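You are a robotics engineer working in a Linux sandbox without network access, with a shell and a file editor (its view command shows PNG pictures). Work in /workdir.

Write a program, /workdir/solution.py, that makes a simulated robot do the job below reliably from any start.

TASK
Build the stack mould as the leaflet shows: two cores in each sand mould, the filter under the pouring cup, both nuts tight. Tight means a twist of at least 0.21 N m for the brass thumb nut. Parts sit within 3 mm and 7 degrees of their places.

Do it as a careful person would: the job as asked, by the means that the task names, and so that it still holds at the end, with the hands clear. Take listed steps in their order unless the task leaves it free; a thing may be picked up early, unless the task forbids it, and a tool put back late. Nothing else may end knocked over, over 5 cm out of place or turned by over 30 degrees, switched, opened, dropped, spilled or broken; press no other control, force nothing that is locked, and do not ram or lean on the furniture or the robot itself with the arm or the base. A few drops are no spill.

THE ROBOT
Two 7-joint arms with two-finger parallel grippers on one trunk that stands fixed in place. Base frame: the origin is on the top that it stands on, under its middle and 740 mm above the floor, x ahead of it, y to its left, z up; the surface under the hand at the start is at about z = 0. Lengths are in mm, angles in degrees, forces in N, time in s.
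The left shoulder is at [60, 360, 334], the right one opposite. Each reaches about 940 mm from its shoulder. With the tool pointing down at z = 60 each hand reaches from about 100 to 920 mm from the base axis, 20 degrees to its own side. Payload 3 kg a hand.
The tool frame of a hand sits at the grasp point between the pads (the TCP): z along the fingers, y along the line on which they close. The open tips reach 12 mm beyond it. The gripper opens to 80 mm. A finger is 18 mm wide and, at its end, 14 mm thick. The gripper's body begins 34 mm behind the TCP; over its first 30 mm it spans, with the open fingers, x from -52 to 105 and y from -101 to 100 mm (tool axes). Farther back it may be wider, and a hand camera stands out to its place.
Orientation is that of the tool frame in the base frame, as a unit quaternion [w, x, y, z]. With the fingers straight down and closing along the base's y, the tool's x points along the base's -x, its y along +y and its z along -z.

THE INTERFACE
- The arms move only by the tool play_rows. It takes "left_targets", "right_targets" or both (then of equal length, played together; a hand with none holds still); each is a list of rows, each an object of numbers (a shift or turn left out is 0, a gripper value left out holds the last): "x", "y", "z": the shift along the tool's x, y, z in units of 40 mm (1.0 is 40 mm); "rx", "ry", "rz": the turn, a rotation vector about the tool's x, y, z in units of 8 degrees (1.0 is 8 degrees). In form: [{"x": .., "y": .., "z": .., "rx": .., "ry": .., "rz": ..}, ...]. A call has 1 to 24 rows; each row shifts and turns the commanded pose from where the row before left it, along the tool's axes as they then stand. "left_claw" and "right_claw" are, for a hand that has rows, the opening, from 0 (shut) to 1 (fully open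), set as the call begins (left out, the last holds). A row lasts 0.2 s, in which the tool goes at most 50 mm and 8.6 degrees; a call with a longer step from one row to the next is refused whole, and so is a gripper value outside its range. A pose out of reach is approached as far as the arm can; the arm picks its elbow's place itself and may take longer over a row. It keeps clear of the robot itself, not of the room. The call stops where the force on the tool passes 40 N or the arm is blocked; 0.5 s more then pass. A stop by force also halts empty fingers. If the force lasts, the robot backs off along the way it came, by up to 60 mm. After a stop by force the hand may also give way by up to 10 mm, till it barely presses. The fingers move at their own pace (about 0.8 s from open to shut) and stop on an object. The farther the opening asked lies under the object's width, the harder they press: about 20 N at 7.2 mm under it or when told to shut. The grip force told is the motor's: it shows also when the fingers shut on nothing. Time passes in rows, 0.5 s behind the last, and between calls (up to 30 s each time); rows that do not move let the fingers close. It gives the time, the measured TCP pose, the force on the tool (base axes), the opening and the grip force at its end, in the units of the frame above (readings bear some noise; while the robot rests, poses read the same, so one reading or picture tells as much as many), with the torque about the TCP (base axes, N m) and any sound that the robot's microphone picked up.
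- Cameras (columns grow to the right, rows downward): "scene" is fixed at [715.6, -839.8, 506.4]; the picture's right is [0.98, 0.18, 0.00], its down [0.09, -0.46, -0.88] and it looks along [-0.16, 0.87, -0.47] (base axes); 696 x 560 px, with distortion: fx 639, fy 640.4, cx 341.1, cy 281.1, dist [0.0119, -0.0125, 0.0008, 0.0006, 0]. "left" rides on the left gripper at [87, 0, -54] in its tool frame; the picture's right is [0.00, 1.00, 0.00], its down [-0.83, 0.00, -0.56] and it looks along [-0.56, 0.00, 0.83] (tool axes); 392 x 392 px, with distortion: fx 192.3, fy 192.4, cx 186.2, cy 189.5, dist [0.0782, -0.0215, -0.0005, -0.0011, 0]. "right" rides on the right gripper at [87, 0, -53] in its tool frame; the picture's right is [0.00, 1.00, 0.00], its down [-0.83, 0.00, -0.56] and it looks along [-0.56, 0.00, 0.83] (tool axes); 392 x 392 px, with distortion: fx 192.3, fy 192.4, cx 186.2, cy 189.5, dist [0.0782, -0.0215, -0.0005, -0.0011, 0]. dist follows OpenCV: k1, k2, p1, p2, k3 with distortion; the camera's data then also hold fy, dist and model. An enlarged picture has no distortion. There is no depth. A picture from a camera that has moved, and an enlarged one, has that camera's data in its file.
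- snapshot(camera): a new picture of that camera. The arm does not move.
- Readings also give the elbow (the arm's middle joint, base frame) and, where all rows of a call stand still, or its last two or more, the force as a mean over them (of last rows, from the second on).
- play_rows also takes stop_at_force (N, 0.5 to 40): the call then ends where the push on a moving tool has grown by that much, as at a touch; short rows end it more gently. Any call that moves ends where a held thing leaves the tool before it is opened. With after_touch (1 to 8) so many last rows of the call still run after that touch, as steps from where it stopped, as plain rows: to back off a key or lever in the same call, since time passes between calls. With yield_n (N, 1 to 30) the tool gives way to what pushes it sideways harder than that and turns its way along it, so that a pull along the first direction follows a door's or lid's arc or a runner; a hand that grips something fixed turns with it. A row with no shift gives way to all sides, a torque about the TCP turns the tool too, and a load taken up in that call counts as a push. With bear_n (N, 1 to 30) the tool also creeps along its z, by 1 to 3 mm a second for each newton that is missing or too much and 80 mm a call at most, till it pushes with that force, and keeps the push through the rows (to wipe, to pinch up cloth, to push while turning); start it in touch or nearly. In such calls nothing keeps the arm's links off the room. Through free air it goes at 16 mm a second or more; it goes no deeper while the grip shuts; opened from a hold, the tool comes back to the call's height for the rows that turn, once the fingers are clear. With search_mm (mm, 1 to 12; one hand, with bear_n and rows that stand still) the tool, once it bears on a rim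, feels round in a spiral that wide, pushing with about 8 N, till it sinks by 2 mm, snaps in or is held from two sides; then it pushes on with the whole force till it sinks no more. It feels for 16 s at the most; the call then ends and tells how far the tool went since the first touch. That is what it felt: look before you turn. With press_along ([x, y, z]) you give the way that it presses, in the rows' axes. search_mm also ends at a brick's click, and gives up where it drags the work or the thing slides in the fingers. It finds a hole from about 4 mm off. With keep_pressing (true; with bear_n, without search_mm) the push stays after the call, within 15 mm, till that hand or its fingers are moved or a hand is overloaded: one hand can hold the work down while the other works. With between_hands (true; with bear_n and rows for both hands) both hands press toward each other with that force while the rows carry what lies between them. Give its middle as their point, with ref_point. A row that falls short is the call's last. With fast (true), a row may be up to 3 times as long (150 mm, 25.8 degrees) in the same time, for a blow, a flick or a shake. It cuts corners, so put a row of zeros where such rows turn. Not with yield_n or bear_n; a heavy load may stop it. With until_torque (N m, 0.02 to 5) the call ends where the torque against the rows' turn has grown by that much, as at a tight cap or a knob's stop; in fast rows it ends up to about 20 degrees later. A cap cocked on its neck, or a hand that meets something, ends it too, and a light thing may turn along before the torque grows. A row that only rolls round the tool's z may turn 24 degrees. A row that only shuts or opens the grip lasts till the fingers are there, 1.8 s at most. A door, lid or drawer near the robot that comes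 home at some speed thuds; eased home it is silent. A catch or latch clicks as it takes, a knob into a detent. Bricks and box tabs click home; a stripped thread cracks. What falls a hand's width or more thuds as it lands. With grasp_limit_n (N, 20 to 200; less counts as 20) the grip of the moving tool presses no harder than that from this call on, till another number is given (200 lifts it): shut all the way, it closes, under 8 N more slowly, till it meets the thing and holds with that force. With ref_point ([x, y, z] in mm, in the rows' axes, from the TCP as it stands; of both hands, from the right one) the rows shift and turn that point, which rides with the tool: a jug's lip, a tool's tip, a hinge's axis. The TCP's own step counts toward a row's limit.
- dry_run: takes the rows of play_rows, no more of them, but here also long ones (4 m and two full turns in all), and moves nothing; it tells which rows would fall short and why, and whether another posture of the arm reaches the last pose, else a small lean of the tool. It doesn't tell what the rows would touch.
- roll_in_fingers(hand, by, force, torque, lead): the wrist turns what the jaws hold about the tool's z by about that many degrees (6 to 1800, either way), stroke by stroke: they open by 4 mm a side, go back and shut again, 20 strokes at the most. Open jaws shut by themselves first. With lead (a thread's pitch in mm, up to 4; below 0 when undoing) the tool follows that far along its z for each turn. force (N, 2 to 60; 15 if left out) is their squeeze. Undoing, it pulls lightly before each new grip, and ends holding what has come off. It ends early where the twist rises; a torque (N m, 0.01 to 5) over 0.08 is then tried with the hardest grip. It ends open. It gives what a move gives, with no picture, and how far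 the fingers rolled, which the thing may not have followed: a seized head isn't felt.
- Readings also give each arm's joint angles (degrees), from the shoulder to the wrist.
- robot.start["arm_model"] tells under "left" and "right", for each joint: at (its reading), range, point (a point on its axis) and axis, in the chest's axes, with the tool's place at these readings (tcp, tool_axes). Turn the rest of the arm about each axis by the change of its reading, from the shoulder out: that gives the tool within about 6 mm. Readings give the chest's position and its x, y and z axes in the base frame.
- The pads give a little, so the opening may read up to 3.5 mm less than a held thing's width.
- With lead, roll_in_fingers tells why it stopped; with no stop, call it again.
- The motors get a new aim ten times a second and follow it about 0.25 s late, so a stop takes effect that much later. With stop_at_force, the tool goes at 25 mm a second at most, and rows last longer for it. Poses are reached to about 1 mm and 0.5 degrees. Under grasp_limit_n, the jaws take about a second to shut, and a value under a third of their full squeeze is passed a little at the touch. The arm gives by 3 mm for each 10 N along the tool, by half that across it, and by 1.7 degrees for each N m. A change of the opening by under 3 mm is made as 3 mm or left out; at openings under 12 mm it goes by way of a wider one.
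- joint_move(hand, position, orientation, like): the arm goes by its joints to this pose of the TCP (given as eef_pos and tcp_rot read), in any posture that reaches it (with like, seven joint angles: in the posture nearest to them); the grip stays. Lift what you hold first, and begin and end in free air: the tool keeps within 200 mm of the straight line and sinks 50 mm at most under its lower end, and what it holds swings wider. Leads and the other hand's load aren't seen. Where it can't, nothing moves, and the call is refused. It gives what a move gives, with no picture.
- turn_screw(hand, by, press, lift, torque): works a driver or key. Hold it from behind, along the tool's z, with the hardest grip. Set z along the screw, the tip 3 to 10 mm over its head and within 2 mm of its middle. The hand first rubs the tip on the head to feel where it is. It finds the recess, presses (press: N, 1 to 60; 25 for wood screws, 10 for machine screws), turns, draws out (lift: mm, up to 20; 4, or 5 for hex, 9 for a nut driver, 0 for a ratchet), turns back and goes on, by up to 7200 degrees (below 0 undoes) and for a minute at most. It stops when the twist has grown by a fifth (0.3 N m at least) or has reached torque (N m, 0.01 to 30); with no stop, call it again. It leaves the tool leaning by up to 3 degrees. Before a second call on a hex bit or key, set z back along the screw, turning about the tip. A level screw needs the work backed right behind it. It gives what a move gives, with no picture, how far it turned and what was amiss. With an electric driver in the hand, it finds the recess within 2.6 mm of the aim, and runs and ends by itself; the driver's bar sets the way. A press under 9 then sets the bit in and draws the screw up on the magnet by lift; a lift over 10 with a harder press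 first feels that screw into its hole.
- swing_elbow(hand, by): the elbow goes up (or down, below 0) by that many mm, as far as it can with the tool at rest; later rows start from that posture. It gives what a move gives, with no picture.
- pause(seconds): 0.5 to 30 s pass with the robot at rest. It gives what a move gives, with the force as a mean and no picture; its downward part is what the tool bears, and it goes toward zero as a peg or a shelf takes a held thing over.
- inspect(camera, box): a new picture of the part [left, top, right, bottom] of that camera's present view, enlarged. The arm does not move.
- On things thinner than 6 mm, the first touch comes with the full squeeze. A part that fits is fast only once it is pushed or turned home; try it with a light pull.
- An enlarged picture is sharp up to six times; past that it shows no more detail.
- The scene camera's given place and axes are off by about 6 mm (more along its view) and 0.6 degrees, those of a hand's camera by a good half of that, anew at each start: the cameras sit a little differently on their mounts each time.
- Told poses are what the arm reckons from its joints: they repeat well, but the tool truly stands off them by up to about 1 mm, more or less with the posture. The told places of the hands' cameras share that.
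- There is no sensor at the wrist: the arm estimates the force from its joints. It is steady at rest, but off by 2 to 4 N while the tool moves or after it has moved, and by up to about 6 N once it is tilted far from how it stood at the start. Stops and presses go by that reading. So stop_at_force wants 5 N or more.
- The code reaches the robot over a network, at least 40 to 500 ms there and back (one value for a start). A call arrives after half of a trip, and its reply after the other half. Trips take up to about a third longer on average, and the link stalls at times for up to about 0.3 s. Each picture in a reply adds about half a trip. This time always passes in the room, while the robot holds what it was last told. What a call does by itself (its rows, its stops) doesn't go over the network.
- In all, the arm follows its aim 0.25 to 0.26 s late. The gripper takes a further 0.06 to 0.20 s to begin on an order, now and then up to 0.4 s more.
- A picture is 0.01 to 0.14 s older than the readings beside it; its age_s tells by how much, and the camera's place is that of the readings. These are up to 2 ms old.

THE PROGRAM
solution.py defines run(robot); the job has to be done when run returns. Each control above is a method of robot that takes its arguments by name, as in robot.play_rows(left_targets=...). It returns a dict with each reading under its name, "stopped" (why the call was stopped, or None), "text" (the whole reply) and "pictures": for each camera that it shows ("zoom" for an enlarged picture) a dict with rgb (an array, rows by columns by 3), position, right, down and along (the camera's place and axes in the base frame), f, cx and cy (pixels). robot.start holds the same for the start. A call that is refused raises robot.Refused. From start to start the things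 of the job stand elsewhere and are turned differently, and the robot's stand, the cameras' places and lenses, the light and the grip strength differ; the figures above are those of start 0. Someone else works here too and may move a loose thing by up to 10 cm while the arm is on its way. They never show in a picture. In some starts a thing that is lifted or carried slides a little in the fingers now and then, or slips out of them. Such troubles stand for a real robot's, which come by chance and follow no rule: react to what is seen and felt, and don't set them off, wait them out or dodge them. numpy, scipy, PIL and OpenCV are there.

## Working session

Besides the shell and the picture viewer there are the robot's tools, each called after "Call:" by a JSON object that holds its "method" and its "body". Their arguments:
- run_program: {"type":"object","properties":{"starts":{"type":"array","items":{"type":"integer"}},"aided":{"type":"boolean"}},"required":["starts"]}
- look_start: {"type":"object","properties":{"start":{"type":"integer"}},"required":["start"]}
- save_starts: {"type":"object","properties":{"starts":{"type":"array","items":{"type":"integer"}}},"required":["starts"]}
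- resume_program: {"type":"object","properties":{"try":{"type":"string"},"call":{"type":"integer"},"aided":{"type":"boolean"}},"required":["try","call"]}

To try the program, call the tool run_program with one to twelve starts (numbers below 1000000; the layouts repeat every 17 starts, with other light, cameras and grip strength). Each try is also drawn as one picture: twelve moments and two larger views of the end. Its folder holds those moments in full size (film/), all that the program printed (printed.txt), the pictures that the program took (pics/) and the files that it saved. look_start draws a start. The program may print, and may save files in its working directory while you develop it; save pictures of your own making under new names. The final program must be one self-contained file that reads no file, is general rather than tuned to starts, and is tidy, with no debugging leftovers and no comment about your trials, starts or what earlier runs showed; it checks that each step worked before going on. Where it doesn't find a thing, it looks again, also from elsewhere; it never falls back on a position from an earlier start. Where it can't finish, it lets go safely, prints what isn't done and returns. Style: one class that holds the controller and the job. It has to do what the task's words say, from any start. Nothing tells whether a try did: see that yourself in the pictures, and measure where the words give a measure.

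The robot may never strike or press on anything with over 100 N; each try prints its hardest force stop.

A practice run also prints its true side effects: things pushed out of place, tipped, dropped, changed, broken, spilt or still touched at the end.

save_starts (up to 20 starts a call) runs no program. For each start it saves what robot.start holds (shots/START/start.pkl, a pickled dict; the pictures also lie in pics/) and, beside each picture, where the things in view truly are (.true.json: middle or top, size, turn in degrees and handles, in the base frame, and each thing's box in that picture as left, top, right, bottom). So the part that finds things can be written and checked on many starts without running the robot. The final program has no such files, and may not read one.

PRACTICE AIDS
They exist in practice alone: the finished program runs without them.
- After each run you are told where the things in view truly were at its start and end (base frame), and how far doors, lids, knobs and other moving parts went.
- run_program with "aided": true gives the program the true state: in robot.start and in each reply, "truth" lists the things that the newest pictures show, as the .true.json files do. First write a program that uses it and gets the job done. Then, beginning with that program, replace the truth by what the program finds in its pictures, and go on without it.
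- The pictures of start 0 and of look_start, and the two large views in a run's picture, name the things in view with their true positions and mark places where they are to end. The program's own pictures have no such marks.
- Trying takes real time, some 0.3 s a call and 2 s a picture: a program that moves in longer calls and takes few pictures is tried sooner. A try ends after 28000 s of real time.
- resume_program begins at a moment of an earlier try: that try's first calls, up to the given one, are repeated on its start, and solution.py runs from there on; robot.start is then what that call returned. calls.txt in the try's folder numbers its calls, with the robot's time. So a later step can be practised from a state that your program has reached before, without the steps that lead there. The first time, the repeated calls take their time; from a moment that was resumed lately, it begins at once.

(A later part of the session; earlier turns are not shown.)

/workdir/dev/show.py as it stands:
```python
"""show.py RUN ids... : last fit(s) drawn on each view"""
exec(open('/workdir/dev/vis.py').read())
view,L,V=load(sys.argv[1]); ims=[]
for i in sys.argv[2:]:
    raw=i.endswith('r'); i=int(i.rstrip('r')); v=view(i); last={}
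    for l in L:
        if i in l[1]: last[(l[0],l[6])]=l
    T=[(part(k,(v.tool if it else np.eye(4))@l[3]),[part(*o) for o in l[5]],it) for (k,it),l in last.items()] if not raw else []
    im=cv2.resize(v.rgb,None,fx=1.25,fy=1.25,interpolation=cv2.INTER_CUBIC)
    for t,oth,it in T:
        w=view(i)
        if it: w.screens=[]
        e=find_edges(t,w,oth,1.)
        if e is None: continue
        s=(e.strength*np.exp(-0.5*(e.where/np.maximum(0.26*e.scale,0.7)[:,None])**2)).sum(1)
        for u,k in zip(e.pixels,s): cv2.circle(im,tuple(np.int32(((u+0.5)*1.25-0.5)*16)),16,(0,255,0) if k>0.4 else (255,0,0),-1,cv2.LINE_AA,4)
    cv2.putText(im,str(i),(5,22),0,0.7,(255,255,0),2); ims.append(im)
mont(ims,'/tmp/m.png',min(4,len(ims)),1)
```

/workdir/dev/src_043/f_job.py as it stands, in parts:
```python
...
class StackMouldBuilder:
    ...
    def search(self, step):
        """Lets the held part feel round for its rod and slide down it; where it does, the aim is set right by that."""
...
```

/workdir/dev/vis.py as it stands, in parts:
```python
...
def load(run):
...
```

```bash
cd /workdir; cat > dev/t_roll.py <<'EOF'
import glob,re,sys,numpy as np
for f in sorted(sum([glob.glob(f'/workdir/runs/{r}_*/printed.txt') for r in sys.argv[1:]],[])):
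    L=open(f).read().splitlines()
    for i,l in enumerate(L):
        if l.startswith('SCREW'):
            p=[x for x in L[:i] if x.startswith('      #')][-1]; h=p.split()[2]
            P=np.array(re.search(r'\[(.*?)\]',p).group(1).split(),float); q=re.search(r'q\[(.*?)\]',p).group(1).split()
            out=f"{f.split('/')[3][:3]}_{f.split('start')[1].split('/')[0]} {h} {P[0]:.0f},{P[1]:.0f},{P[2]:.1f} q2 {q[1]:>3} q7 {q[6]:>4} |"
            for x in L[i+1:]:
                if 'roll_in' not in x: break
                m=re.search(r'fingers (-?\d+) t \S+ \[(.*?)\] elbow \[(.*?)\] q \[(.*?)\] (\S+) (\S+) (.*)',x)
                Q=np.array(m.group(2).split(','),float)
                out+=f" {float(m.group(5)):.0f}/{m.group(6)} dz{Q[2]-P[2]:.1f} xy{np.hypot(*(Q-P)[:2]):.1f}{' T' if 'torque asked' in m.group(7) else ' '+m.group(7)[:12] if not m.group(7).startswith('None') else ''};"; P=Q
            print(out,f'end z {P[2]:.1f}')
EOF
python dev/t_roll.py 043 039 | cut -c1-190
```

```text
039_119 l 460,-28,195.7 q2  12 q7  -10 | 1020/7 dz-3.3 xy0.4; 930/6 dz-2.3 xy0.3; 149/4 dz-0.5 xy0.2 T; end z 189.6
039_119 l 487,120,195.9 q2   3 q7  -21 | 1000/7 dz-4.9 xy0.4; 900/6 dz-4.0 xy0.3; 184/4 dz-1.0 xy0.5 T; end z 186.0
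039_119 r 460,-28,187.8 q2   8 q7  -48 | 39/2 dz0.4 xy0.6 T; end z 188.2
039_120 l 458,13,195.3 q2   8 q7  -87 | 940/6 dz-4.8 xy0.2; 1080/7 dz-4.5 xy0.5; 101/3 dz-0.1 xy0.5 T; end z 185.9
039_120 l 371,135,196.2 q2 -15 q7  -32 | 1000/7 dz-4.3 xy0.7; 900/6 dz-2.8 xy0.8; 191/5 dz-1.5 xy0.8 T; end z 187.6
039_120 l 459,12,188.3 q2   9 q7  -41 | 56/2 dz-0.1 xy0.9 T; end z 188.2
039_121 l 470,21,197.8 q2   8 q7  -17 | 1010/7 dz-3.2 xy1.5; 900/6 dz-4.2 xy0.5; 176/3 dz-0.9 xy0.4 T; end z 189.5
039_121 l 424,162,197.5 q2 -12 q7   22 | 1050/7 dz-4.3 xy0.7; 900/6 dz-4.2 xy0.6; 149/3 dz-0.1 xy0.5 T; end z 188.9
039_121 l 470,20,188.5 q2   9 q7  -42 | 155/5 dz-0.2 xy0.9 T; end z 188.3
039_122 l 523,26,195.3 q2  14 q7  -30 | 1000/7 dz-4.5 xy0.6; 930/6 dz-2.1 xy0.4; 149/3 dz0.3 xy0.4 T; end z 189.0
039_122 l 379,72,194.7 q2 -15 q7   14 | 1050/7 dz-5.0 xy0.4; 900/6 dz-3.1 xy0.8; 155/3 dz-0.5 xy0.5 T; end z 186.1
039_122 l 523,26,188.2 q2  15 q7  -39 | 436/4 dz0.7 xy1.1; 495/7 dz0.0 xy0.1 T; end z 188.9
039_124 l 545,1,197.5 q2  21 q7  -47 | 1000/7 dz-5.0 xy0.3; 900/6 dz-2.7 xy0.6; 309/6 dz0.1 xy1.5 T; end z 189.9
039_124 l 426,92,195.0 q2  -4 q7  -58 | 960/6 dz-4.9 xy0.1; 900/6 dz-3.3 xy0.4; 223/4 dz-1.2 xy0.9 T; end z 185.6
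039_124 l 546,-0,188.6 q2  20 q7  -38 | 139/3 dz0.4 xy0.7 T; end z 189.0
039_127 l 504,45,195.6 q2  10 q7  -24 | 1040/7 dz-4.7 xy0.3; 900/6 dz-3.2 xy0.4; 149/3 dz-0.9 xy0.6 T; end z 186.8
039_127 l 355,60,195.7 q2  -9 q7  -25 | 1000/7 dz-2.7 xy0.1; 900/6 dz-3.7 xy0.1; 184/4 dz-1.0 xy0.6 T; end z 188.3
039_127 l 504,44,187.9 q2  11 q7  -40 | 362/5 dz-0.3 xy0.7 T; end z 187.6
039_130 l 572,201,195.7 q2   9 q7  -29 | 1000/7 dz-4.5 xy1.8; 900/6 dz-3.7 xy0.0; 223/4 dz-1.1 xy0.1 T; end z 186.4
039_130 l 424,210,196.0 q2 -13 q7  -37 | 1000/7 dz-4.6 xy0.3; 930/6 dz-2.6 xy0.4; 184/4 dz-1.2 xy0.6 T; end z 187.6
039_130 l 574,199,188.4 q2  11 q7  -51 | 1/2 dz-0.4 xy0.5 T; end z 188.0
039_131 l 331,124,196.0 q2 -19 q7  -29 | 1040/7 dz-4.8 xy1.1; 900/6 dz-2.8 xy1.0; 149/3 dz-0.2 xy0.4 T; end z 188.2
039_131 l 481,119,195.7 q2   2 q7   27 | 1050/7 dz-3.3 xy0.4; 900/6 dz-4.2 xy0.4; 149/3 dz-1.6 xy0.3 T; end z 186.6
039_131 l 331,125,188.6 q2 -20 q7  -58 | 22/2 dz-0.1 xy0.7 T; end z 188.5
039_132 l 593,88,195.9 q2  18 q7  -36 | 1020/7 dz-3.7 xy0.3; 900/6 dz-3.4 xy0.3; 149/3 dz-0.5 xy0.4 T; end z 188.3
039_132 l 464,165,195.8 q2  -4 q7  -34 | 990/7 dz-3.6 xy0.1; 900/6 dz-4.2 xy0.2; 223/4 dz-1.3 xy0.5 T; end z 186.7
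039_132 l 593,87,188.5 q2  19 q7  -42 | 55/2 dz-0.4 xy1.2 T; end z 188.1
043_136 l 459,-28,195.7 q2  12 q7   -6 | 1050/7 dz-3.2 xy0.2; 900/6 dz-2.2 xy1.1; 149/3 dz-1.0 xy0.5 T; end z 189.3
043_136 l 487,119,195.5 q2   3 q7  -22 | 1000/7 dz-4.2 xy0.2; 900/6 dz-2.6 xy0.1; 223/4 dz-0.6 xy0.1 T; end z 188.1
043_136 r 460,-28,187.8 q2   8 q7  -45 | 38/2 dz0.5 xy0.7 T; end z 188.3
043_137 l 458,12,195.4 q2   9 q7  -45 | 1010/7 dz-2.2 xy1.3; 900/6 dz-2.2 xy0.4; 420/7 dz0.4 xy2.2; 393/5 dz0.5 xy2.6 T; -200/2 dz0.1 xy1.4; 170/3 dz-0.7 xy1.2 T; -200/3 dz0.5 xy0.4; 184/3 d
043_137 l 371,135,195.9 q2 -15 q7  -52 | 980/6 dz-3.4 xy0.1; 900/6 dz-3.7 xy0.2; 230/4 dz-0.8 xy0.4 T; end z 188.0
043_137 l 458,12,188.8 q2   9 q7  -41 | 309/7 dz-1.2 xy1.2 T; end z 187.6
043_138 l 470,21,196.7 q2   8 q7  -18 | 1010/7 dz-4.2 xy0.4; 900/6 dz-3.0 xy0.5; 149/3 dz-0.5 xy1.0 T; end z 189.0
043_138 l 422,163,195.6 q2 -14 q7   16 | 1050/7 dz-5.0 xy0.7; 900/6 dz-3.9 xy0.6; 149/3 dz-1.0 xy0.8 T; end z 185.7
043_138 l 470,21,187.7 q2   9 q7  -42 | 21/2 dz-0.3 xy0.1 T; end z 187.4
043_140 l 472,51,195.2 q2   6 q7   31 | 1060/7 dz-4.2 xy0.5; 900/6 dz-3.4 xy0.3; 126/3 dz0.2 xy0.4 T; end z 187.8
043_140 l 602,125,195.8 q2  17 q7  -29 | 1030/7 dz-5.0 xy0.5; 900/6 dz-3.7 xy0.3; 150/3 dz-0.6 xy0.3 T; end z 186.5
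043_140 l 472,51,189.0 q2   8 q7  -42 | 11/2 dz-0.1 xy0.6 T; end z 188.9
043_141 l 546,1,195.8 q2  20 q7  -97 | 950/6 dz-3.9 xy1.3; 900/6 dz-1.9 xy0.2; 267/4 dz-1.1 xy0.4 T; end z 188.9
043_141 l 426,92,196.0 q2  -4 q7  -59 | 960/6 dz-5.5 xy0.2; 671/5 dz-5.1 xy1.8 the force on; 400/4 dz-1.7 xy7.5; end z 183.7
043_141 r 550,-6,188.8 q2  21 q7  -41 | 129/3 dz-1.0 xy1.7 T; end z 187.8
043_143 l 525,50,197.4 q2  19 q7   42 | 1090/7 dz-4.6 xy0.7; 900/6 dz-3.9 xy0.0; 125/4 dz-0.6 xy0.6 T; end z 188.3
043_143 l 379,82,196.7 q2 -10 q7  -32 | 1000/7 dz-4.9 xy0.3; 900/6 dz-2.9 xy1.4; 223/4 dz-0.8 xy1.2 T; end z 188.1
043_143 l 526,50,188.7 q2  13 q7  -42 | 100/3 dz-0.3 xy0.2 T; end z 188.4
043_144 l 505,45,195.2 q2  11 q7   12 | 1040/7 dz-4.3 xy1.2; 910/6 dz-3.3 xy0.4; 149/3 dz-0.3 xy0.3 T; end z 187.3
043_144 l 355,60,196.1 q2  -9 q7  -21 | 1010/7 dz-4.4 xy0.8; 890/6 dz-2.5 xy0.2; 184/4 dz-1.0 xy0.5 T; end z 188.2
043_144 l 504,44,188.1 q2  11 q7  -40 | 143/3 dz-0.1 xy0.8 T; end z 188.0
043_145 l 533,93,198.4 q2  10 q7   -2 | 1030/7 dz-4.0 xy1.5; 900/6 dz-3.3 xy0.4; 326/4 dz-1.6 xy0.4 T; end z 189.5
043_145 l 395,153,195.1 q2 -13 q7  -24 | 1040/7 dz-5.3 xy1.1; 900/6 dz-4.1 xy0.5; 149/3 dz-1.0 xy0.5 T; end z 184.7
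043_145 l 533,93,189.0 q2  12 q7  -48 | 11/2 dz-0.6 xy1.7 T; end z 188.4
043_146 l 435,19,195.5 q2   5 q7   27 | 1050/7 dz-4.5 xy0.3; 900/6 dz-4.0 xy0.1; 149/3 dz-0.6 xy0.3 T; end z 186.4
043_146 l 434,169,195.9 q2  -9 q7  -34 | 990/7 dz-3.1 xy0.1; 900/6 dz-2.7 xy0.1; 184/4 dz-0.5 xy0.3 T; end z 189.6
043_146 l 435,18,188.0 q2   6 q7  -46 | 38/2 dz0.1 xy0.9 T; end z 188.1
043_149 l 592,87,195.7 q2  22 q7  -28 | 1020/7 dz-3.8 xy0.6; 900/6 dz-2.9 xy0.3; 149/3 dz-0.7 xy0.2 T; end z 188.3
043_149 l 464,164,203.5 q2  -5 q7  -33 | 990/7 dz-9.0 xy1.2; 900/6 dz-3.2 xy0.8; 332/4 dz-1.2 xy0.6 T; end z 190.1
043_149 l 592,88,188.5 q2  19 q7  -44 | 307/4 dz-0.3 xy0.4 T; end z 188.2
043_151 l 461,32,195.4 q2   8 q7  -15 | 1040/7 dz-4.2 xy0.6; 900/6 dz-3.4 xy0.3; 149/3 dz-0.7 xy0.8 T; end z 187.1
043_151 l 607,64,195.1 q2  24 q7   36 | 1090/7 dz-5.4 xy0.3; 890/6 dz-3.0 xy0.2; 86/3 dz-0.8 xy0.2 T; end z 185.9
043_151 l 462,32,188.2 q2   8 q7  -41 | 21/2 dz-0.1 xy1.0 T; end z 188.1
```

```bash
cd /workdir; python dev/show.py 043_start141 244r 245r 246r 247r 248r 251r; ls runs/043_start141/film; python -c "
import pickle
d=pickle.load(open('shots/'+__import__('os').listdir('shots')[0]+'/start.pkl','rb'))
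for j in d['arm_model']['left']['joints'] if 'joints' in d['arm_model']['left'] else d['arm_model']['left']: print(j)
"
```

```text
00_0s.png
01_48s.png
02_127s.png
03_189s.png
04_262s.png
05_366s.png
06_508s.png
07_716s.png
08_983s.png
09_1169s.png
10_1429s.png
11_1593s.png
at
range
point
axis
slides
tcp
tool_axes
```

View /tmp/m.png

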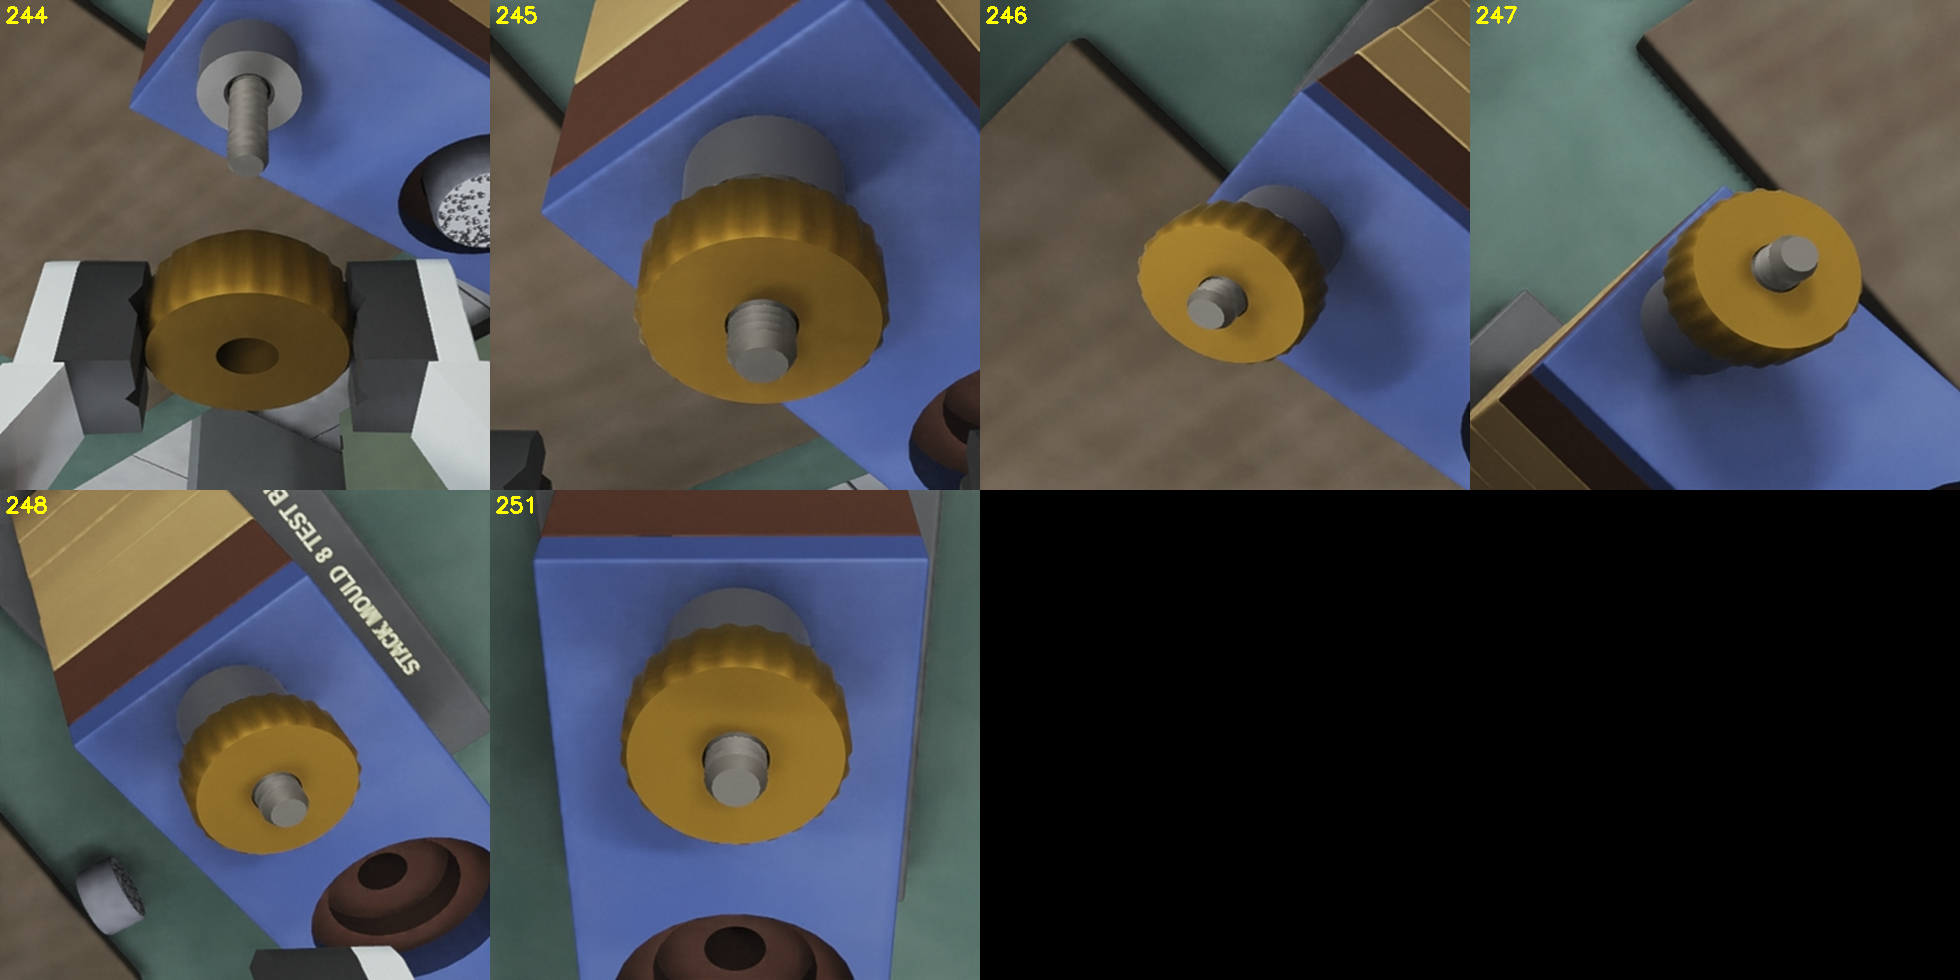

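```bash
cd /workdir && wc -l src/*.py && cat src/f_job.py
```

```text
   17 src/a_head.py
  203 src/b_shapes.py
   93 src/c_vision.py
  329 src/d_survey.py
  326 src/e_plan.py
  783 src/f_job.py
 1751 total


# ------------------------------------------------------------------------------------------------- job

def leaflet():
    """The steps in their order; the first nut is tightened once more after the second.

    Each has a kind of part, its place along the line of the rods, the height of its underside there, and the
    ledges: how far over that height the part can catch on something as it goes down.
    """
    steps, z = [], BASE_TOP
    for _ in range(4):
        steps += [('mould', 0, z)] + [('core', x, z + HEIGHT['mould'] - SEAT_DEPTH) for x in SEATS]
        z += HEIGHT['mould']
    top = z + HEIGHT['cover']
    steps += [('cover', 0, z), ('filter', 0, top - RECESS_DEPTH), ('plate', 0, top)]
    steps += [('collar', x, top + HEIGHT['plate']) for x in RODS]
    steps += [('nut', x, top + HEIGHT['plate'] + HEIGHT['collar']) for x in (*RODS, RODS[0])] + [('cup', 0, top)]

    def ledges(kind, z):
        if kind in HOLDER:
            return [{'core': SEAT_DEPTH - 8, 'filter': RECESS_DEPTH, 'cup': HEIGHT['plate'] + 2}[kind]]
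        cores = [HEIGHT['core'] - SEAT_DEPTH] if kind in ('mould', 'cover') and z > BASE_TOP else []
        return [ledge - z for ledge in (ROD_TOP, THREAD_FOOT) if ledge > z] + cores

    return [Record(kind=kind, x=x, z=z, ledges=ledges(kind, z)) for kind, x, z in steps]


STATIONS = {'right': ((230, -230), (540, -170)), 'left': ((420, 330), (630, 290))}
HOLDER = {'core': 'mould', 'filter': 'cover', 'cup': 'plate'}
NUT_PITCH, NUT_TORQUE, TRIES = 1.25, 0.34, 18


class Mishap(Exception):
    """A step went wrong in a way that another try may mend."""


class StackMouldBuilder:
    """Drives the robot and builds the stack mould."""

    def __init__(self, robot):
        self.robot, self.reply = robot, robot.start
        self.correction, self.cast = {hand: np.eye(4) for hand in SIDE}, {}
        self.mount = {hand: inv(self.tool(hand)) @ told_camera(robot.start['pictures'][hand]) for hand in SIDE}
        self.wide = {hand: self.view_of(hand, robot.start['pictures'][hand]) for hand in SIDE}
        self.opening, self.aim = {hand: 80 for hand in SIDE}, {hand: self.tool(hand) for hand in SIDE}
        self.bench, self.past = np.zeros(MAP_SIZE, np.float32), None
        self.steps, self.stack, self.loose, self.tried, self.surveys = leaflet(), [], [], [], 0
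        self.hand, self.held, self.origin, self.dropped, self.room = 'right', None, None, None, widened(self.bench)

    # Moving

    def tool(self, hand=None):
        hand = hand or self.hand
        w, x, y, z = self.reply[f'{hand}_tcp_rot']
        return frame(self.reply[f'{hand}_eef_pos'], Rotation.from_quat([x, y, z, w]).as_matrix())

    def width(self):
        return self.reply[f'{self.hand}_grip_width']

    def at(self, pose, reach=8, angle=5):
        """Whether the tool is within so many mm and degrees of a pose."""
        off = inv(pose) @ self.tool()
        return norm(off[:3, 3]) < reach and Rotation.from_matrix(off[:3, :3]).magnitude() < np.radians(angle)

    def play(self, poses, **options):
        """Leads the tool through poses as far as it gets; tells whether it was stopped by a touch that the options ask for."""
        for leg in (poses[k:k + 24] for k in range(0, len(poses), 24)):
            rows = rows_through([halfway(self.aim[self.hand], self.tool()), *leg])
            self.reply = self.robot.play_rows(**{f'{self.hand}_targets': rows,
                                                 f'{self.hand}_claw': 0 if self.held else self.opening[self.hand] / 80}, **options)
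            short = self.reply['stopped'] or not self.at(leg[-1])
            self.aim[self.hand] = self.tool() if short else leg[-1]
            if self.held and self.width() < self.held.width - 5:
                self.dropped, self.held = part(self.held.kind, self.tool() @ self.held.pose), None
                raise Mishap(f'the {self.dropped.kind} is not in the fingers')
            if self.reply['stopped'] and not options:
                raise Mishap(self.reply['stopped'])
            if short:
                break
        return bool(self.reply['stopped'])

    def move(self, goal, step=25, rest=0, **options):
        return self.play(between(self.hand, self.tool(), goal, step) + [goal] * rest, **options)

    def lower(self, goal, step=2.5, force=7):
        """Feels its way to the goal; tells whether it touched something."""
        return self.move(goal, step, stop_at_force=force)

    def stir(self, start, depth, radius):
        """Sinks from start in small circles, so that a hole finds its way past a step; tells whether it was stopped."""
        turns = np.arange(1, 25) * 2 * np.pi / 5
        return self.play([frame((radius * np.cos(a), radius * np.sin(a), -depth * a / turns[-1])) @ start for a in turns], stop_at_force=9)

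    def route(self, goal):
        """Tool poses that lead over all that stands on the way, to the goal or above it; a small part is carried low."""
        hand, start, opening = self.hand, self.tool(), self.opening[self.hand]
        way = np.array([start, *between(hand, start, goal, 36)])
        if self.held and self.held.kind not in LONG:
            way[:-1, 2, 3] = np.minimum(way[:-1, 2, 3], start[2, 3] + 15)
        out = (arm_joints(hand, way)[1] - SHOULDER[hand])[1:-1, :2]
        way[1:-1, :2, 3] += unit(out) * np.maximum(NEAREST + 25 - norm(out, axis=1, keepdims=True), 0)
        lifts = lift_needed(hand, way, opening, self.room, len(MARGINS) - 1, 35)
        lifts = np.maximum(lifts, lack(self.room[-1], way, hand_points(opening)[0]) + 15)
        if self.held:
            lifts = np.maximum(lifts, lack(self.room[-1], way, carry(self.held.pose, skin(self.held.kind))) + 15)
        if lifts.max() > 0 or self.held:
            heights, k = ndimage.maximum_filter1d(way[:, 2, 3] + np.maximum(lifts + 5, 0), 3), np.arange(len(way))
            way[:, 2, 3] = (heights - 30 * np.abs(k - k[:, None])).max(axis=1)
        return [*between(hand, start, way[0], 30), *[p for a, b in zip(way, way[1:]) for p in between(hand, a, b, 47, 8.2)], way[-1]]

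    def unwind(self, goal):
        """Takes the arm by its joints into its plain posture, high up and pointing toward the goal."""
        bearing = heading(goal[:3, 3] - SHOULDER[self.hand])
        pose = frame(SHOULDER[self.hand]) @ spin(bearing) @ frame((560, 0, 30)) @ DOWN
        self.play(self.route(pose))
        x, y, z, w = Rotation.from_matrix(pose[:3, :3]).as_quat()
        self.reply = self.robot.joint_move(hand=self.hand, position=pose[:3, 3].tolist(), orientation=[w, x, y, z],
                                           like=[float(-SIDE[self.hand] * bearing), 0, 0, 112, 0, 68, 0])
        self.aim[self.hand] = self.tool()

    def travel(self, goal, opening=None):
        """Takes the working hand to the goal through free air, and lets it come to rest with its elbow up."""
        self.opening[self.hand] = opening or self.opening[self.hand]
        way = self.route(goal)
        self.play(way)
        joints = np.abs(self.reply[f'{self.hand}_joint angles'])
        if not self.at(way[-1]) or (not self.held and (joints[2] > 100 or joints[4] > 130)):
            self.unwind(goal)
            self.play(self.route(goal))
        sag = arm_joints(self.hand, self.tool()[None])[0][0, 2] - self.reply[f'{self.hand}_elbow'][2]
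        if sag > 18:
            self.reply = self.robot.swing_elbow(hand=self.hand, by=float(sag))
        if norm((self.tool() - goal)[:2, 3]) > 8:
            raise Mishap('the arm does not get there')
        if not self.at(goal, 2, 2):
            self.move(goal, 15, 1)

    def use(self, hand):
        """Makes a hand the working one; the other one waits at its own side."""
        if hand != self.hand:
            self.park()
        self.hand = hand

    def park(self):
        self.update_room()
        self.travel(frame((400, 470 * SIDE[self.hand], 330)) @ DOWN)

    def reachable(self, poses):
        """Whether the working arm can go through these tool poses."""
        poses = [self.tool(), *poses]
        way = [pose for a, b in zip(poses, poses[1:]) for pose in between(self.hand, a, b, 1000, 100)]
        try:
            return 'every row is in reach' in self.robot.dry_run(**{f'{self.hand}_targets': rows_through(poses[:1] + way)})['text']
        except self.robot.Refused:
            return False

    def update_room(self, without=None):
        self.room = widened(draw_heights(self.bench, self.others(without)))

    def others(self, thing):
        return [t for t in self.stack + self.loose if t is not thing]

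    def ground(self):
        """Map of the height of what a round part can stand on."""
        return draw_heights(self.bench * (self.bench < PILE_TOP), [t for t in self.stack + self.loose if t.kind in LONG])

    def forget(self, thing):
        self.stack, self.loose = [[t for t in things if t is not thing] for things in (self.stack, self.loose)]

    # Looking

    def view_of(self, hand, picture):
        tool = frame(self.tool(hand)[:3, 3], (told_camera(picture) @ inv(self.mount[hand]))[:3, :3])
        view = Record(image=cv2.GaussianBlur(np.float32(picture['rgb']), (0, 0), 0.9), f=picture['f'], tool=tool,
                      centre=np.array([picture['cx'], picture['cy']]), mount=self.mount[hand], correction=self.correction[hand],
                      gripper=Record(solid=hand_shape(self.reply[f'{hand}_grip_width']), pose=tool), screens=[])
        if hand in self.cast:
            view.labels = label(view, self.cast[hand])
        return view

    def zoom(self, centre, half):
        """An enlarged view of a square of the working hand's picture."""
        size = len(self.wide[self.hand].image) - 1
        half = np.clip(half, size / 12, size / 2)
        centre = np.clip(centre, half, size - half)
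        box = [float(v) for v in (*centre - half, *centre + half)]
        view = self.view_of(self.hand, self.robot.inspect(camera=self.hand, box=box)['pictures']['zoom'])
        if self.held:
            view.screens = [part(self.held.kind, view.tool @ self.held.pose)]
        return view

    def look(self, points, border=12):
        """A view of some points with a border of so many mm round them."""
        wide = Record(**{**vars(self.wide[self.hand]), 'tool': self.tool()})
        pixels, depth = project(wide, points)
        pixels = np.clip(pixels, 0, len(wide.image))
        return self.zoom((pixels.min(axis=0) + pixels.max(axis=0)) / 2,
                         np.ptp(pixels, axis=0).max() / 2 + border * wide.f / np.median(depth) + 4)

    def viewpoints(self, point, away, count, variety):
        """Tool poses from which the camera sees a point from well-spread directions.

        With a variety above 0 the hand is also turned differently for each; below 0 it is turned little.
        """
        mount, poses, rays = self.mount[self.hand], [], []
        neutral = yaw_of(self.hand, frame(point))
        for twist, tilt, slant, bearing in product(range(-120, 121, 40), (5, 25, 45), (8, 38), range(0, 360, 45)):
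            axes, ray = spin(neutral[0] - neutral[1] + twist) @ pitch(tilt) @ DOWN, (spin(bearing) @ pitch(slant))[:3, 2]
            sight = -ray @ (axes @ mount)[:3, :3]
            line = point + np.arange(20, away, 4)[:, None] * ray
            if abs(sight[0]) < 0.6 * sight[2] and -0.7 * sight[2] < sight[1] < 0.25 * sight[2] \
                    and (height_at(self.room[2], line) < line[:, 2]).all():
                poses.append(frame(point + away * ray - (axes @ mount)[:3, 3]) @ axes)
                rays.append(ray)
        poses, rays = np.reshape(poses, (-1, 4, 4)), np.reshape(rays, (-1, 3))
        costs = cost(self.hand, poses, 80, self.room)

        def unlike(pose):
            return np.degrees(Rotation.from_matrix(poses[:, :3, :3] @ pose[:3, :3].T).magnitude())

        chosen, spread = [], rays[:, 2] * -30 + min(variety, 0) * unlike(self.tool())
        while len(chosen) < count and np.isfinite(costs).any():
            best = np.argmax(spread - 5 * costs)
            costs[best] = np.inf
            if self.reachable([poses[best]]):
                apart = np.degrees(np.arccos(np.clip(rays @ rays[best], -1, 1))) + variety * unlike(poses[best])
                spread = np.minimum(spread, apart) if chosen else apart
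                chosen.append(poses[best])
        return sorted(chosen, key=lambda pose: yaw_of(self.hand, pose)[0]) if variety > 0 else chosen

    def views_round(self, thing, count=3, variety=-0.2):
        """Close views of a thing from several sides, by the nearer hand."""
        point, views = middle(thing), []
        self.use('left' if point[1] > 60 else 'right')
        self.update_room(thing)
        poses = self.viewpoints(point, 215 if thing.kind in LONG else 170, count, variety)
        self.update_room()
        for pose in poses:
            self.travel(pose, 80)
            views.append(self.look(corners(thing), 10 if thing.kind in LONG else 25))
        return views

    def study(self, thing):
        """Measures a thing from close by, whichever way it lies; tells whether it is there."""
        views, others = self.views_round(thing), self.others(thing)
        if len(views) < 2:
            return False
        for _ in range(2):
            place = middle(thing)
            found = locate(thing, views, others) if thing.kind in LONG else \
                identify(alike(thing.kind), place, views, self.ground(), others, 0.75)
            vars(thing).update(vars(found), studied=True)
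            if norm(middle(thing) - place) < 4:
                break
        return thing.score > 0.47 and (thing.kind not in LONG or vacant(thing, self.stack))

    def calibrate(self, hand):
        """Finds how a hand's camera sits on its mount, from views all round a mould, if possible one that lies flat."""
        slabs = [t for t in self.loose if t.kind in ('mould', 'cover') and (middle(t)[1] > 60) == (hand == 'left')]
        slabs.sort(key=lambda t: norm(middle(t)[:2] - (500, 280 * SIDE[hand])) + 150 * (t.kind == 'cover') + 30 * lean(t.pose))
        for slab in slabs:
            views, others = self.views_round(slab, 4, 1), self.others(slab)
            if len(views) < 3:
                continue
            fit_camera(slab, views, others)
            level = height_at(self.bench, middle(slab))
            flat = lean(slab.pose) < 2 and abs(slab.pose[2, 3] - level) < 8
            if flat:
                slab.pose[2, 3] = level
            if (flat or slab is slabs[-1]) \
                    and fit(slab, views, (3, 3, 3, 3, 3, 0.03 if flat else 3), 9, others, calibrate=True).min() > 0.45:
                return
            self.correction[hand][:] = np.eye(4)
        raise Mishap(f'the {hand} camera does not measure a mould')

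    def overview(self, hand):
        """Views of a hand's side of the bench from high up, from new places each time."""
< truncated lines 287-502 >
...ch, about where a tool pose leaves it."""
        self.travel(raised(place, 30))
        kind, before = self.held.kind, self.held.pose
        try:
            self.measure_held(self.look(self.held_corners()))
        except Mishap:
            self.held.pose = before
        ground = height_at(self.bench, carry(place, middle(self.held)))
        gap = 0 if kind in LONG else underside(part(kind, place @ self.held.pose)) - ground
        if not self.lower(raised(place, 5 - gap), 5):
            self.lower(raised(place, -1.5 - gap), 1.5, 5)
        thing = self.release()
        if kind not in LONG and lean(thing.pose) < 60:
            thing.pose = frame((*middle(thing)[:2], ground))
        self.loose.append(thing)
        self.update_room()

    def put_back(self):
        """Frees the hand: a long part goes back to its place on the bench, a round one to a free place."""
        held, place = self.held, None
        if held.kind not in LONG:
            places = free_spots(self.hand, self.tool()[:3, 3], self.room, self.past)
            place = resting_poses(self.hand, held.kind, inv(held.pose), held.opening, places, self.room, self.tried)[1]
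        if place is None:
            places = turned(self.origin, inv(held.pose), held.kind)
            place = places[cost(self.hand, places, held.opening, self.room).clip(max=99).argmin()]
        self.tried += [place] * (held.kind not in LONG)
        self.set_down(place)

    def drag(self, plan):
        """Takes the plan's part along its path as far as it goes, in the fingers or ahead of them, and leaves it there."""
        if plan.width:
            self.grasp(plan)
        start = self.tool()
        for motion in plan.path:
            if self.move(motion @ start, 4, stop_at_force=12):
                break
        way = (self.tool() - start)[:3, 3]
        if way[2] > 5:
            self.lower(raised(self.tool(), -HAUL_LIFT - BASE_TOP), 2.5, 6)
        if self.held:
            self.loose.append(self.release())
        else:
            self.play([frame(-5 * unit(way)) @ raised(self.tool(), height) for height in (0, 25, 50)])
            plan.thing.pose = frame(unit(way) * max(norm(way) - PUSH_GAP, 0)) @ plan.thing.pose
            if not self.study(plan.thing):
                raise Mishap(f'the {plan.thing.kind} is not where it was pushed')

    # Placing

    def holder(self, step):
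        """The part that a step's part is set into, or else the base."""
        return [t for t in self.stack if t.kind == HOLDER.get(step.kind, 'base')][-1]

    def goal(self, step):
        holder = self.holder(step).pose
        return frame((*carry(holder, (step.x, 0, 0))[:2], holder[2, 3] + step.z - self.holder(step).level)) @ spin(heading(holder[:3, 0]))

    def aimed(self, step, place):
        """The tool pose, turned about like place, that brings the held part to the step's goal."""
        goal, held = self.goal(step), self.held
        if held.kind in LONG:
            return min((goal @ spin(yaw) @ inv(held.pose) for yaw in (0, 180)), key=lambda p: norm(p[:3, :3] - place[:3, :3]))
        upright = frame(axes=turned_to(place @ held.pose, (0, 0, 1))) @ inv(held.pose) if lean(place @ held.pose) > 3 else place
        return frame(goal[:3, 3] - (upright @ held.pose)[:3, 3]) @ upright

    def marks(self, step):
        """Points on what a step's part is to be set on."""
        if step.kind in HOLDER:
            return corners(self.holder(step))
        return carry(self.stack[0].pose, [(x, 0, z) for x in ([step.x] if step.x else RODS) for z in (ROD_TOP - 20, ROD_TOP)])

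    def measure_holder(self, step, views):
        """Measures anew what a step's part is to be set on, seeking it where it was and close by."""
        holder = self.holder(step)
        kind, others = 'tips' if holder.kind == 'base' else holder.kind, [t for t in self.stack[1:] if t is not holder]
        slack = (0, 0, 0, 4, 4, 1.5) if kind == 'tips' and step.x else (0, 0, 2, 4, 4, 1.5)
        tries = [part(kind, frame((x, y, holder.level - holder.pose[2, 3])) @ holder.pose) for x, y in product((0, -4, 4), repeat=2)]
        for found in tries:
            found.score = fit(found, views, slack, 5, others).max() - 0.05 * (found is not tries[0])
        found = max(tries, key=lambda t: t.score)
        if found.score < 0.45:
            raise Mishap(f'the {holder.kind} is not where it was')
        self.shift_stack(holder, found.pose)

    def sight_rods(self, step, plan):
        """Measures the rods with the empty hand turned as it will be for the step, so that its errors cancel."""
        self.update_room()
        self.travel(raised(plan.place, ROD_TOP + 80 - plan.place[2, 3]), plan.opening)
        views = [self.look(self.marks(step))]
        self.measure_holder(step, views)
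        self.move(raised(self.tool(), -50), 20, 1)
        self.measure_holder(step, views + [self.look(self.marks(step))])

    def hover(self, step, place):
        """Brings the held part just over its first ledge, measuring it and its goal; tells whether its grip will do."""
        entry = step.ledges[0]
        if step.kind in HOLDER:
            over = lift_needed(self.hand, self.aimed(step, place)[None], self.opening[self.hand], self.room, len(MARGINS) - 1)[0]
            self.travel(raised(self.aimed(step, place), max(over + 5, entry + 50)))
            self.measure_holder(step, [self.look(self.marks(step))])
            self.move(raised(self.aimed(step, place), max(over + 5, entry + 50)))
            self.move(raised(self.aimed(step, place), entry + 16), 12, 1)
        else:
            self.travel(raised(self.aimed(step, place), entry + 22))
        view = self.look(np.vstack([self.held_corners(), self.marks(step)]) if step.kind not in LONG else self.held_corners())
        self.measure_held(view)
        if step.kind not in LONG:
            self.measure_holder(step, [view])
        target = self.aimed(step, place)
        points = carry(target, np.vstack(hand_points(self.width())))
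        if min(distance(t.solid, carry(inv(t.pose), points)).min() for t in self.stack) < (1 if step.kind == 'mould' else 0.3):
            return False
        self.move(raised(target, entry + 8), 4)
        return True

    def height(self, step):
        """How far the held part is over its goal."""
        return (self.tool() @ self.held.pose)[2, 3] - self.goal(step)[2, 3]

    def ease(self, step, place, height):
        """Sets the held part straight where it is, then draws it up to a height over its goal."""
        target = self.aimed(step, place)
        self.move(raised(target, self.height(step) + 1.5), 1, 1)
        if self.lower(raised(target, max(height, self.height(step))), 4, 12):
            raise Mishap(f'the {step.kind} is stuck')

    def search(self, step):
        """Lets the held part feel round for its rod and slide down it; where it does, the aim is set right by that."""
        before = self.height(step)
        self.reply = self.robot.play_rows(**{f'{self.hand}_targets': [{}] * 2}, bear_n=5, search_mm=3, press_along=(-self.tool()[2, :3]).tolist())
        self.aim[self.hand] = self.tool()
        if self.height(step) < before - 3:
            off = (self.goal(step) - self.tool() @ self.held.pose)[:3, 3] * (1, 1, 0)
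            self.held.pose[:3, 3] += off @ self.tool()[:3, :3]

    def pass_ledge(self, step, place, ledge, radius):
        """One go at taking the held part down past a ledge, straight or stirred; it is eased back if that fails."""
        target, past = self.aimed(step, place), max(ledge - 4.5, 2.2)
        if self.height(step) < past:
            return True
        depth, force = (10, 12) if step.kind == 'filter' else (7, 6)
        if not self.lower(raised(target, ledge + 3.5), 8, 10) and not (radius and self.stir(raised(target, ledge + 3), 6, radius)):
            self.lower(raised(target, ledge - depth), 1.8, force)
        if step.kind in ('collar', 'nut') and past < self.height(step) < ledge + 3:
            self.search(step)
        passed = self.height(step) < past
        if step.kind in LONG or not passed:
            passed &= self.measure_held(self.look(self.held_corners()), step.kind in LONG) < 1.5
        if not passed:
            self.ease(step, place, ledge + 3.5)
        return passed

    def insert(self, step, place):
        """Lowers the held part into its place, a nut onto its thread; tells whether it got there, else lifts it clear again."""
        if not self.hover(step, place):
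            return False
        if all(any(self.pass_ledge(step, place, ledge, radius) for radius in (0, 1, 1.5, 2)) for ledge in step.ledges):
            target = self.aimed(step, place)
            if step.kind == 'nut':
                self.lower(target, 1.5, 5)
                self.reply = self.robot.play_rows(**{f'{self.hand}_targets': [{'rz': 2}] * 4}, bear_n=4)
                return True
            for _ in range(3):
                if self.height(step) > 6:
                    self.lower(raised(target, 4), 8, 10)
            if step.ledges[-1] > 7:
                self.lower(raised(target, -2.5), 1.5, 6)
            if self.height(step) < 2.2:
                return True
        self.ease(step, place, step.ledges[0] + 16)
        return False

    def roll(self, by, torque=NUT_TORQUE):
        """Turns the nut between the fingers along its thread; tells whether the twist reached the torque."""
        self.reply = self.robot.roll_in_fingers(hand=self.hand, by=by, lead=float(np.sign(by)) * NUT_PITCH, force=20, torque=torque)
        self.aim[self.hand] = self.tool()
        return 'rose to the torque' in (self.reply['stopped'] or '')

    def screw_down(self, step, nut):
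        """Turns the nut between the fingers down its rod, backing it off where it binds; tells whether it is tight in its place."""
        gap, torque, self.held = nut.pose[2, 3] - self.goal(step)[2, 3], NUT_TORQUE, None
        seat = self.tool()[2, 3] - gap
        for _ in range(8):
            tight = self.roll(int(np.clip(400 + 300 * gap, 400, 1800)), torque)
            gap = self.tool()[2, 3] - seat
            if gap < (3.5 if tight else -4):
                break
            if tight:
                self.roll(-200)
            elif gap < -1:
                torque = max(torque - 0.04, NUT_TORQUE - 0.08)
        self.play([self.tool()])
        self.move(raised(self.tool(), 35), 12, 1)
        return self.seated(step, nut) and tight

    def tighten(self, step, nut):
        """Goes to a nut that is on its rod already and screws it down."""
        self.update_room(nut)
        plans = [plan for hand in SIDE for plan in direct_plans(hand, nut, nut.pose, self.room, self.room, self.tried)]
        if not plans:
            raise Mishap('the nut cannot be gripped')
        plan = min(plans, key=lambda plan: plan.cost)
        self.use(plan.hand)
        self.tried, plan.thing = self.tried + [plan.pick], nut
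        if not self.reach_for(plan):
            raise Mishap('the nut is not where it was')
        self.forget(nut)
        return self.screw_down(step, nut)

    def seated(self, step, thing):
        """Whether a part is seen in its place; then it joins the stack, else the loose parts if it is seen at all."""
        goal = self.goal(step)
        thing.pose = goal if thing.kind not in LONG else min((goal @ spin(yaw) for yaw in (0, 180)), key=lambda p: norm(p - thing.pose))
        if fit(thing, [self.look(corners(thing))], (1, 1, 1, 1, 1, 1), 2.5, self.stack)[0] < 0.5 and not self.study(thing):
            raise Mishap(f'the {step.kind} is not in its place')
        there = thing.kind == step.kind and norm(middle(thing) - carry(goal, (0, 0, HEIGHT[step.kind] / 2))) < 2.5 \
            and min(lean(thing.pose), 180 - lean(thing.pose) if step.kind in SYMMETRIC else 180) < 5
        if there:
            thing.pose, thing.level = frame(middle(thing) - (0, 0, HEIGHT[step.kind] / 2)) @ spin(heading(thing.pose[:3, 0])), step.z
        self.loose = [t for t in self.loose if vacant(t, [thing])]
        (self.stack if there else self.loose).append(thing)
        self.update_room()
        return there

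    def attempt(self, step):
        """One go at a step; tells whether its part is in its place after it."""
        dropped, self.dropped = self.dropped, None
        if dropped and norm((middle(dropped) - self.goal(step)[:3, 3])[:2]) < 40:
            return self.seated(step, dropped)
        for nut in self.stack + self.loose:
            if step.kind == nut.kind == 'nut' and norm((middle(nut) - self.goal(step)[:3, 3])[:2]) < 4 and lean(nut.pose) < 8:
                return self.tighten(step, nut)
        plan = self.plan(step)
        self.tried += [plan.pick, plan.place]
        if plan.final and step.kind not in HOLDER:
            self.sight_rods(step, plan)
        if not self.reach_for(plan):
            believed = corners(plan.thing)
            if not self.study(plan.thing):
                raise Mishap(f'the {step.kind} is not where it was')
            plan.thing.hidden = norm(corners(plan.thing)[:, None] - believed, axis=2).min(axis=1).max() < 3
            return False
        if hasattr(plan, 'path'):
            self.drag(plan)
            return False
        self.grasp(plan)
        self.move(raised(self.tool(), 16), 8)
        if not plan.final:
            self.set_down(plan.place)
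            return False
        if not any(self.insert(step, plan.place) for _ in range(2)):
            self.put_back()
            return False
        if step.kind == 'nut':
            return self.screw_down(step, part('nut', self.tool() @ self.held.pose))
        return self.seated(step, self.release())

    def recover(self):
        """Draws the working hand up and frees it."""
        self.play([self.tool()])
        self.lower(raised(self.tool(), np.clip(300 - self.tool()[2, 3], 0, 40)), 5, 15)
        if self.held:
            self.put_back()

    def build(self):
        """Does the steps in their order; after a mishap it frees the hand, looks round again and goes on."""
        tries, lost, parked = 0, True, False
        while not parked and tries < TRIES + 3:
            tries += 1
            try:
                if lost:
                    self.recover()
                if not self.steps or tries > TRIES:
                    self.park()
                    parked = True
                    continue
                if lost:
                    self.survey()
                    lost = False
                if self.attempt(self.steps[0]):
                    self.steps, self.tried, tries = self.steps[1:], [], 0
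            except (Mishap, self.robot.Refused, ValueError) as mishap:
                print(f'Trying again: {mishap}')
                lost = True
        print('Not done: ' + ', '.join(step.kind for step in self.steps) if self.steps else 'The stack mould is built.')


def run(robot):
    StackMouldBuilder(robot).build()
```

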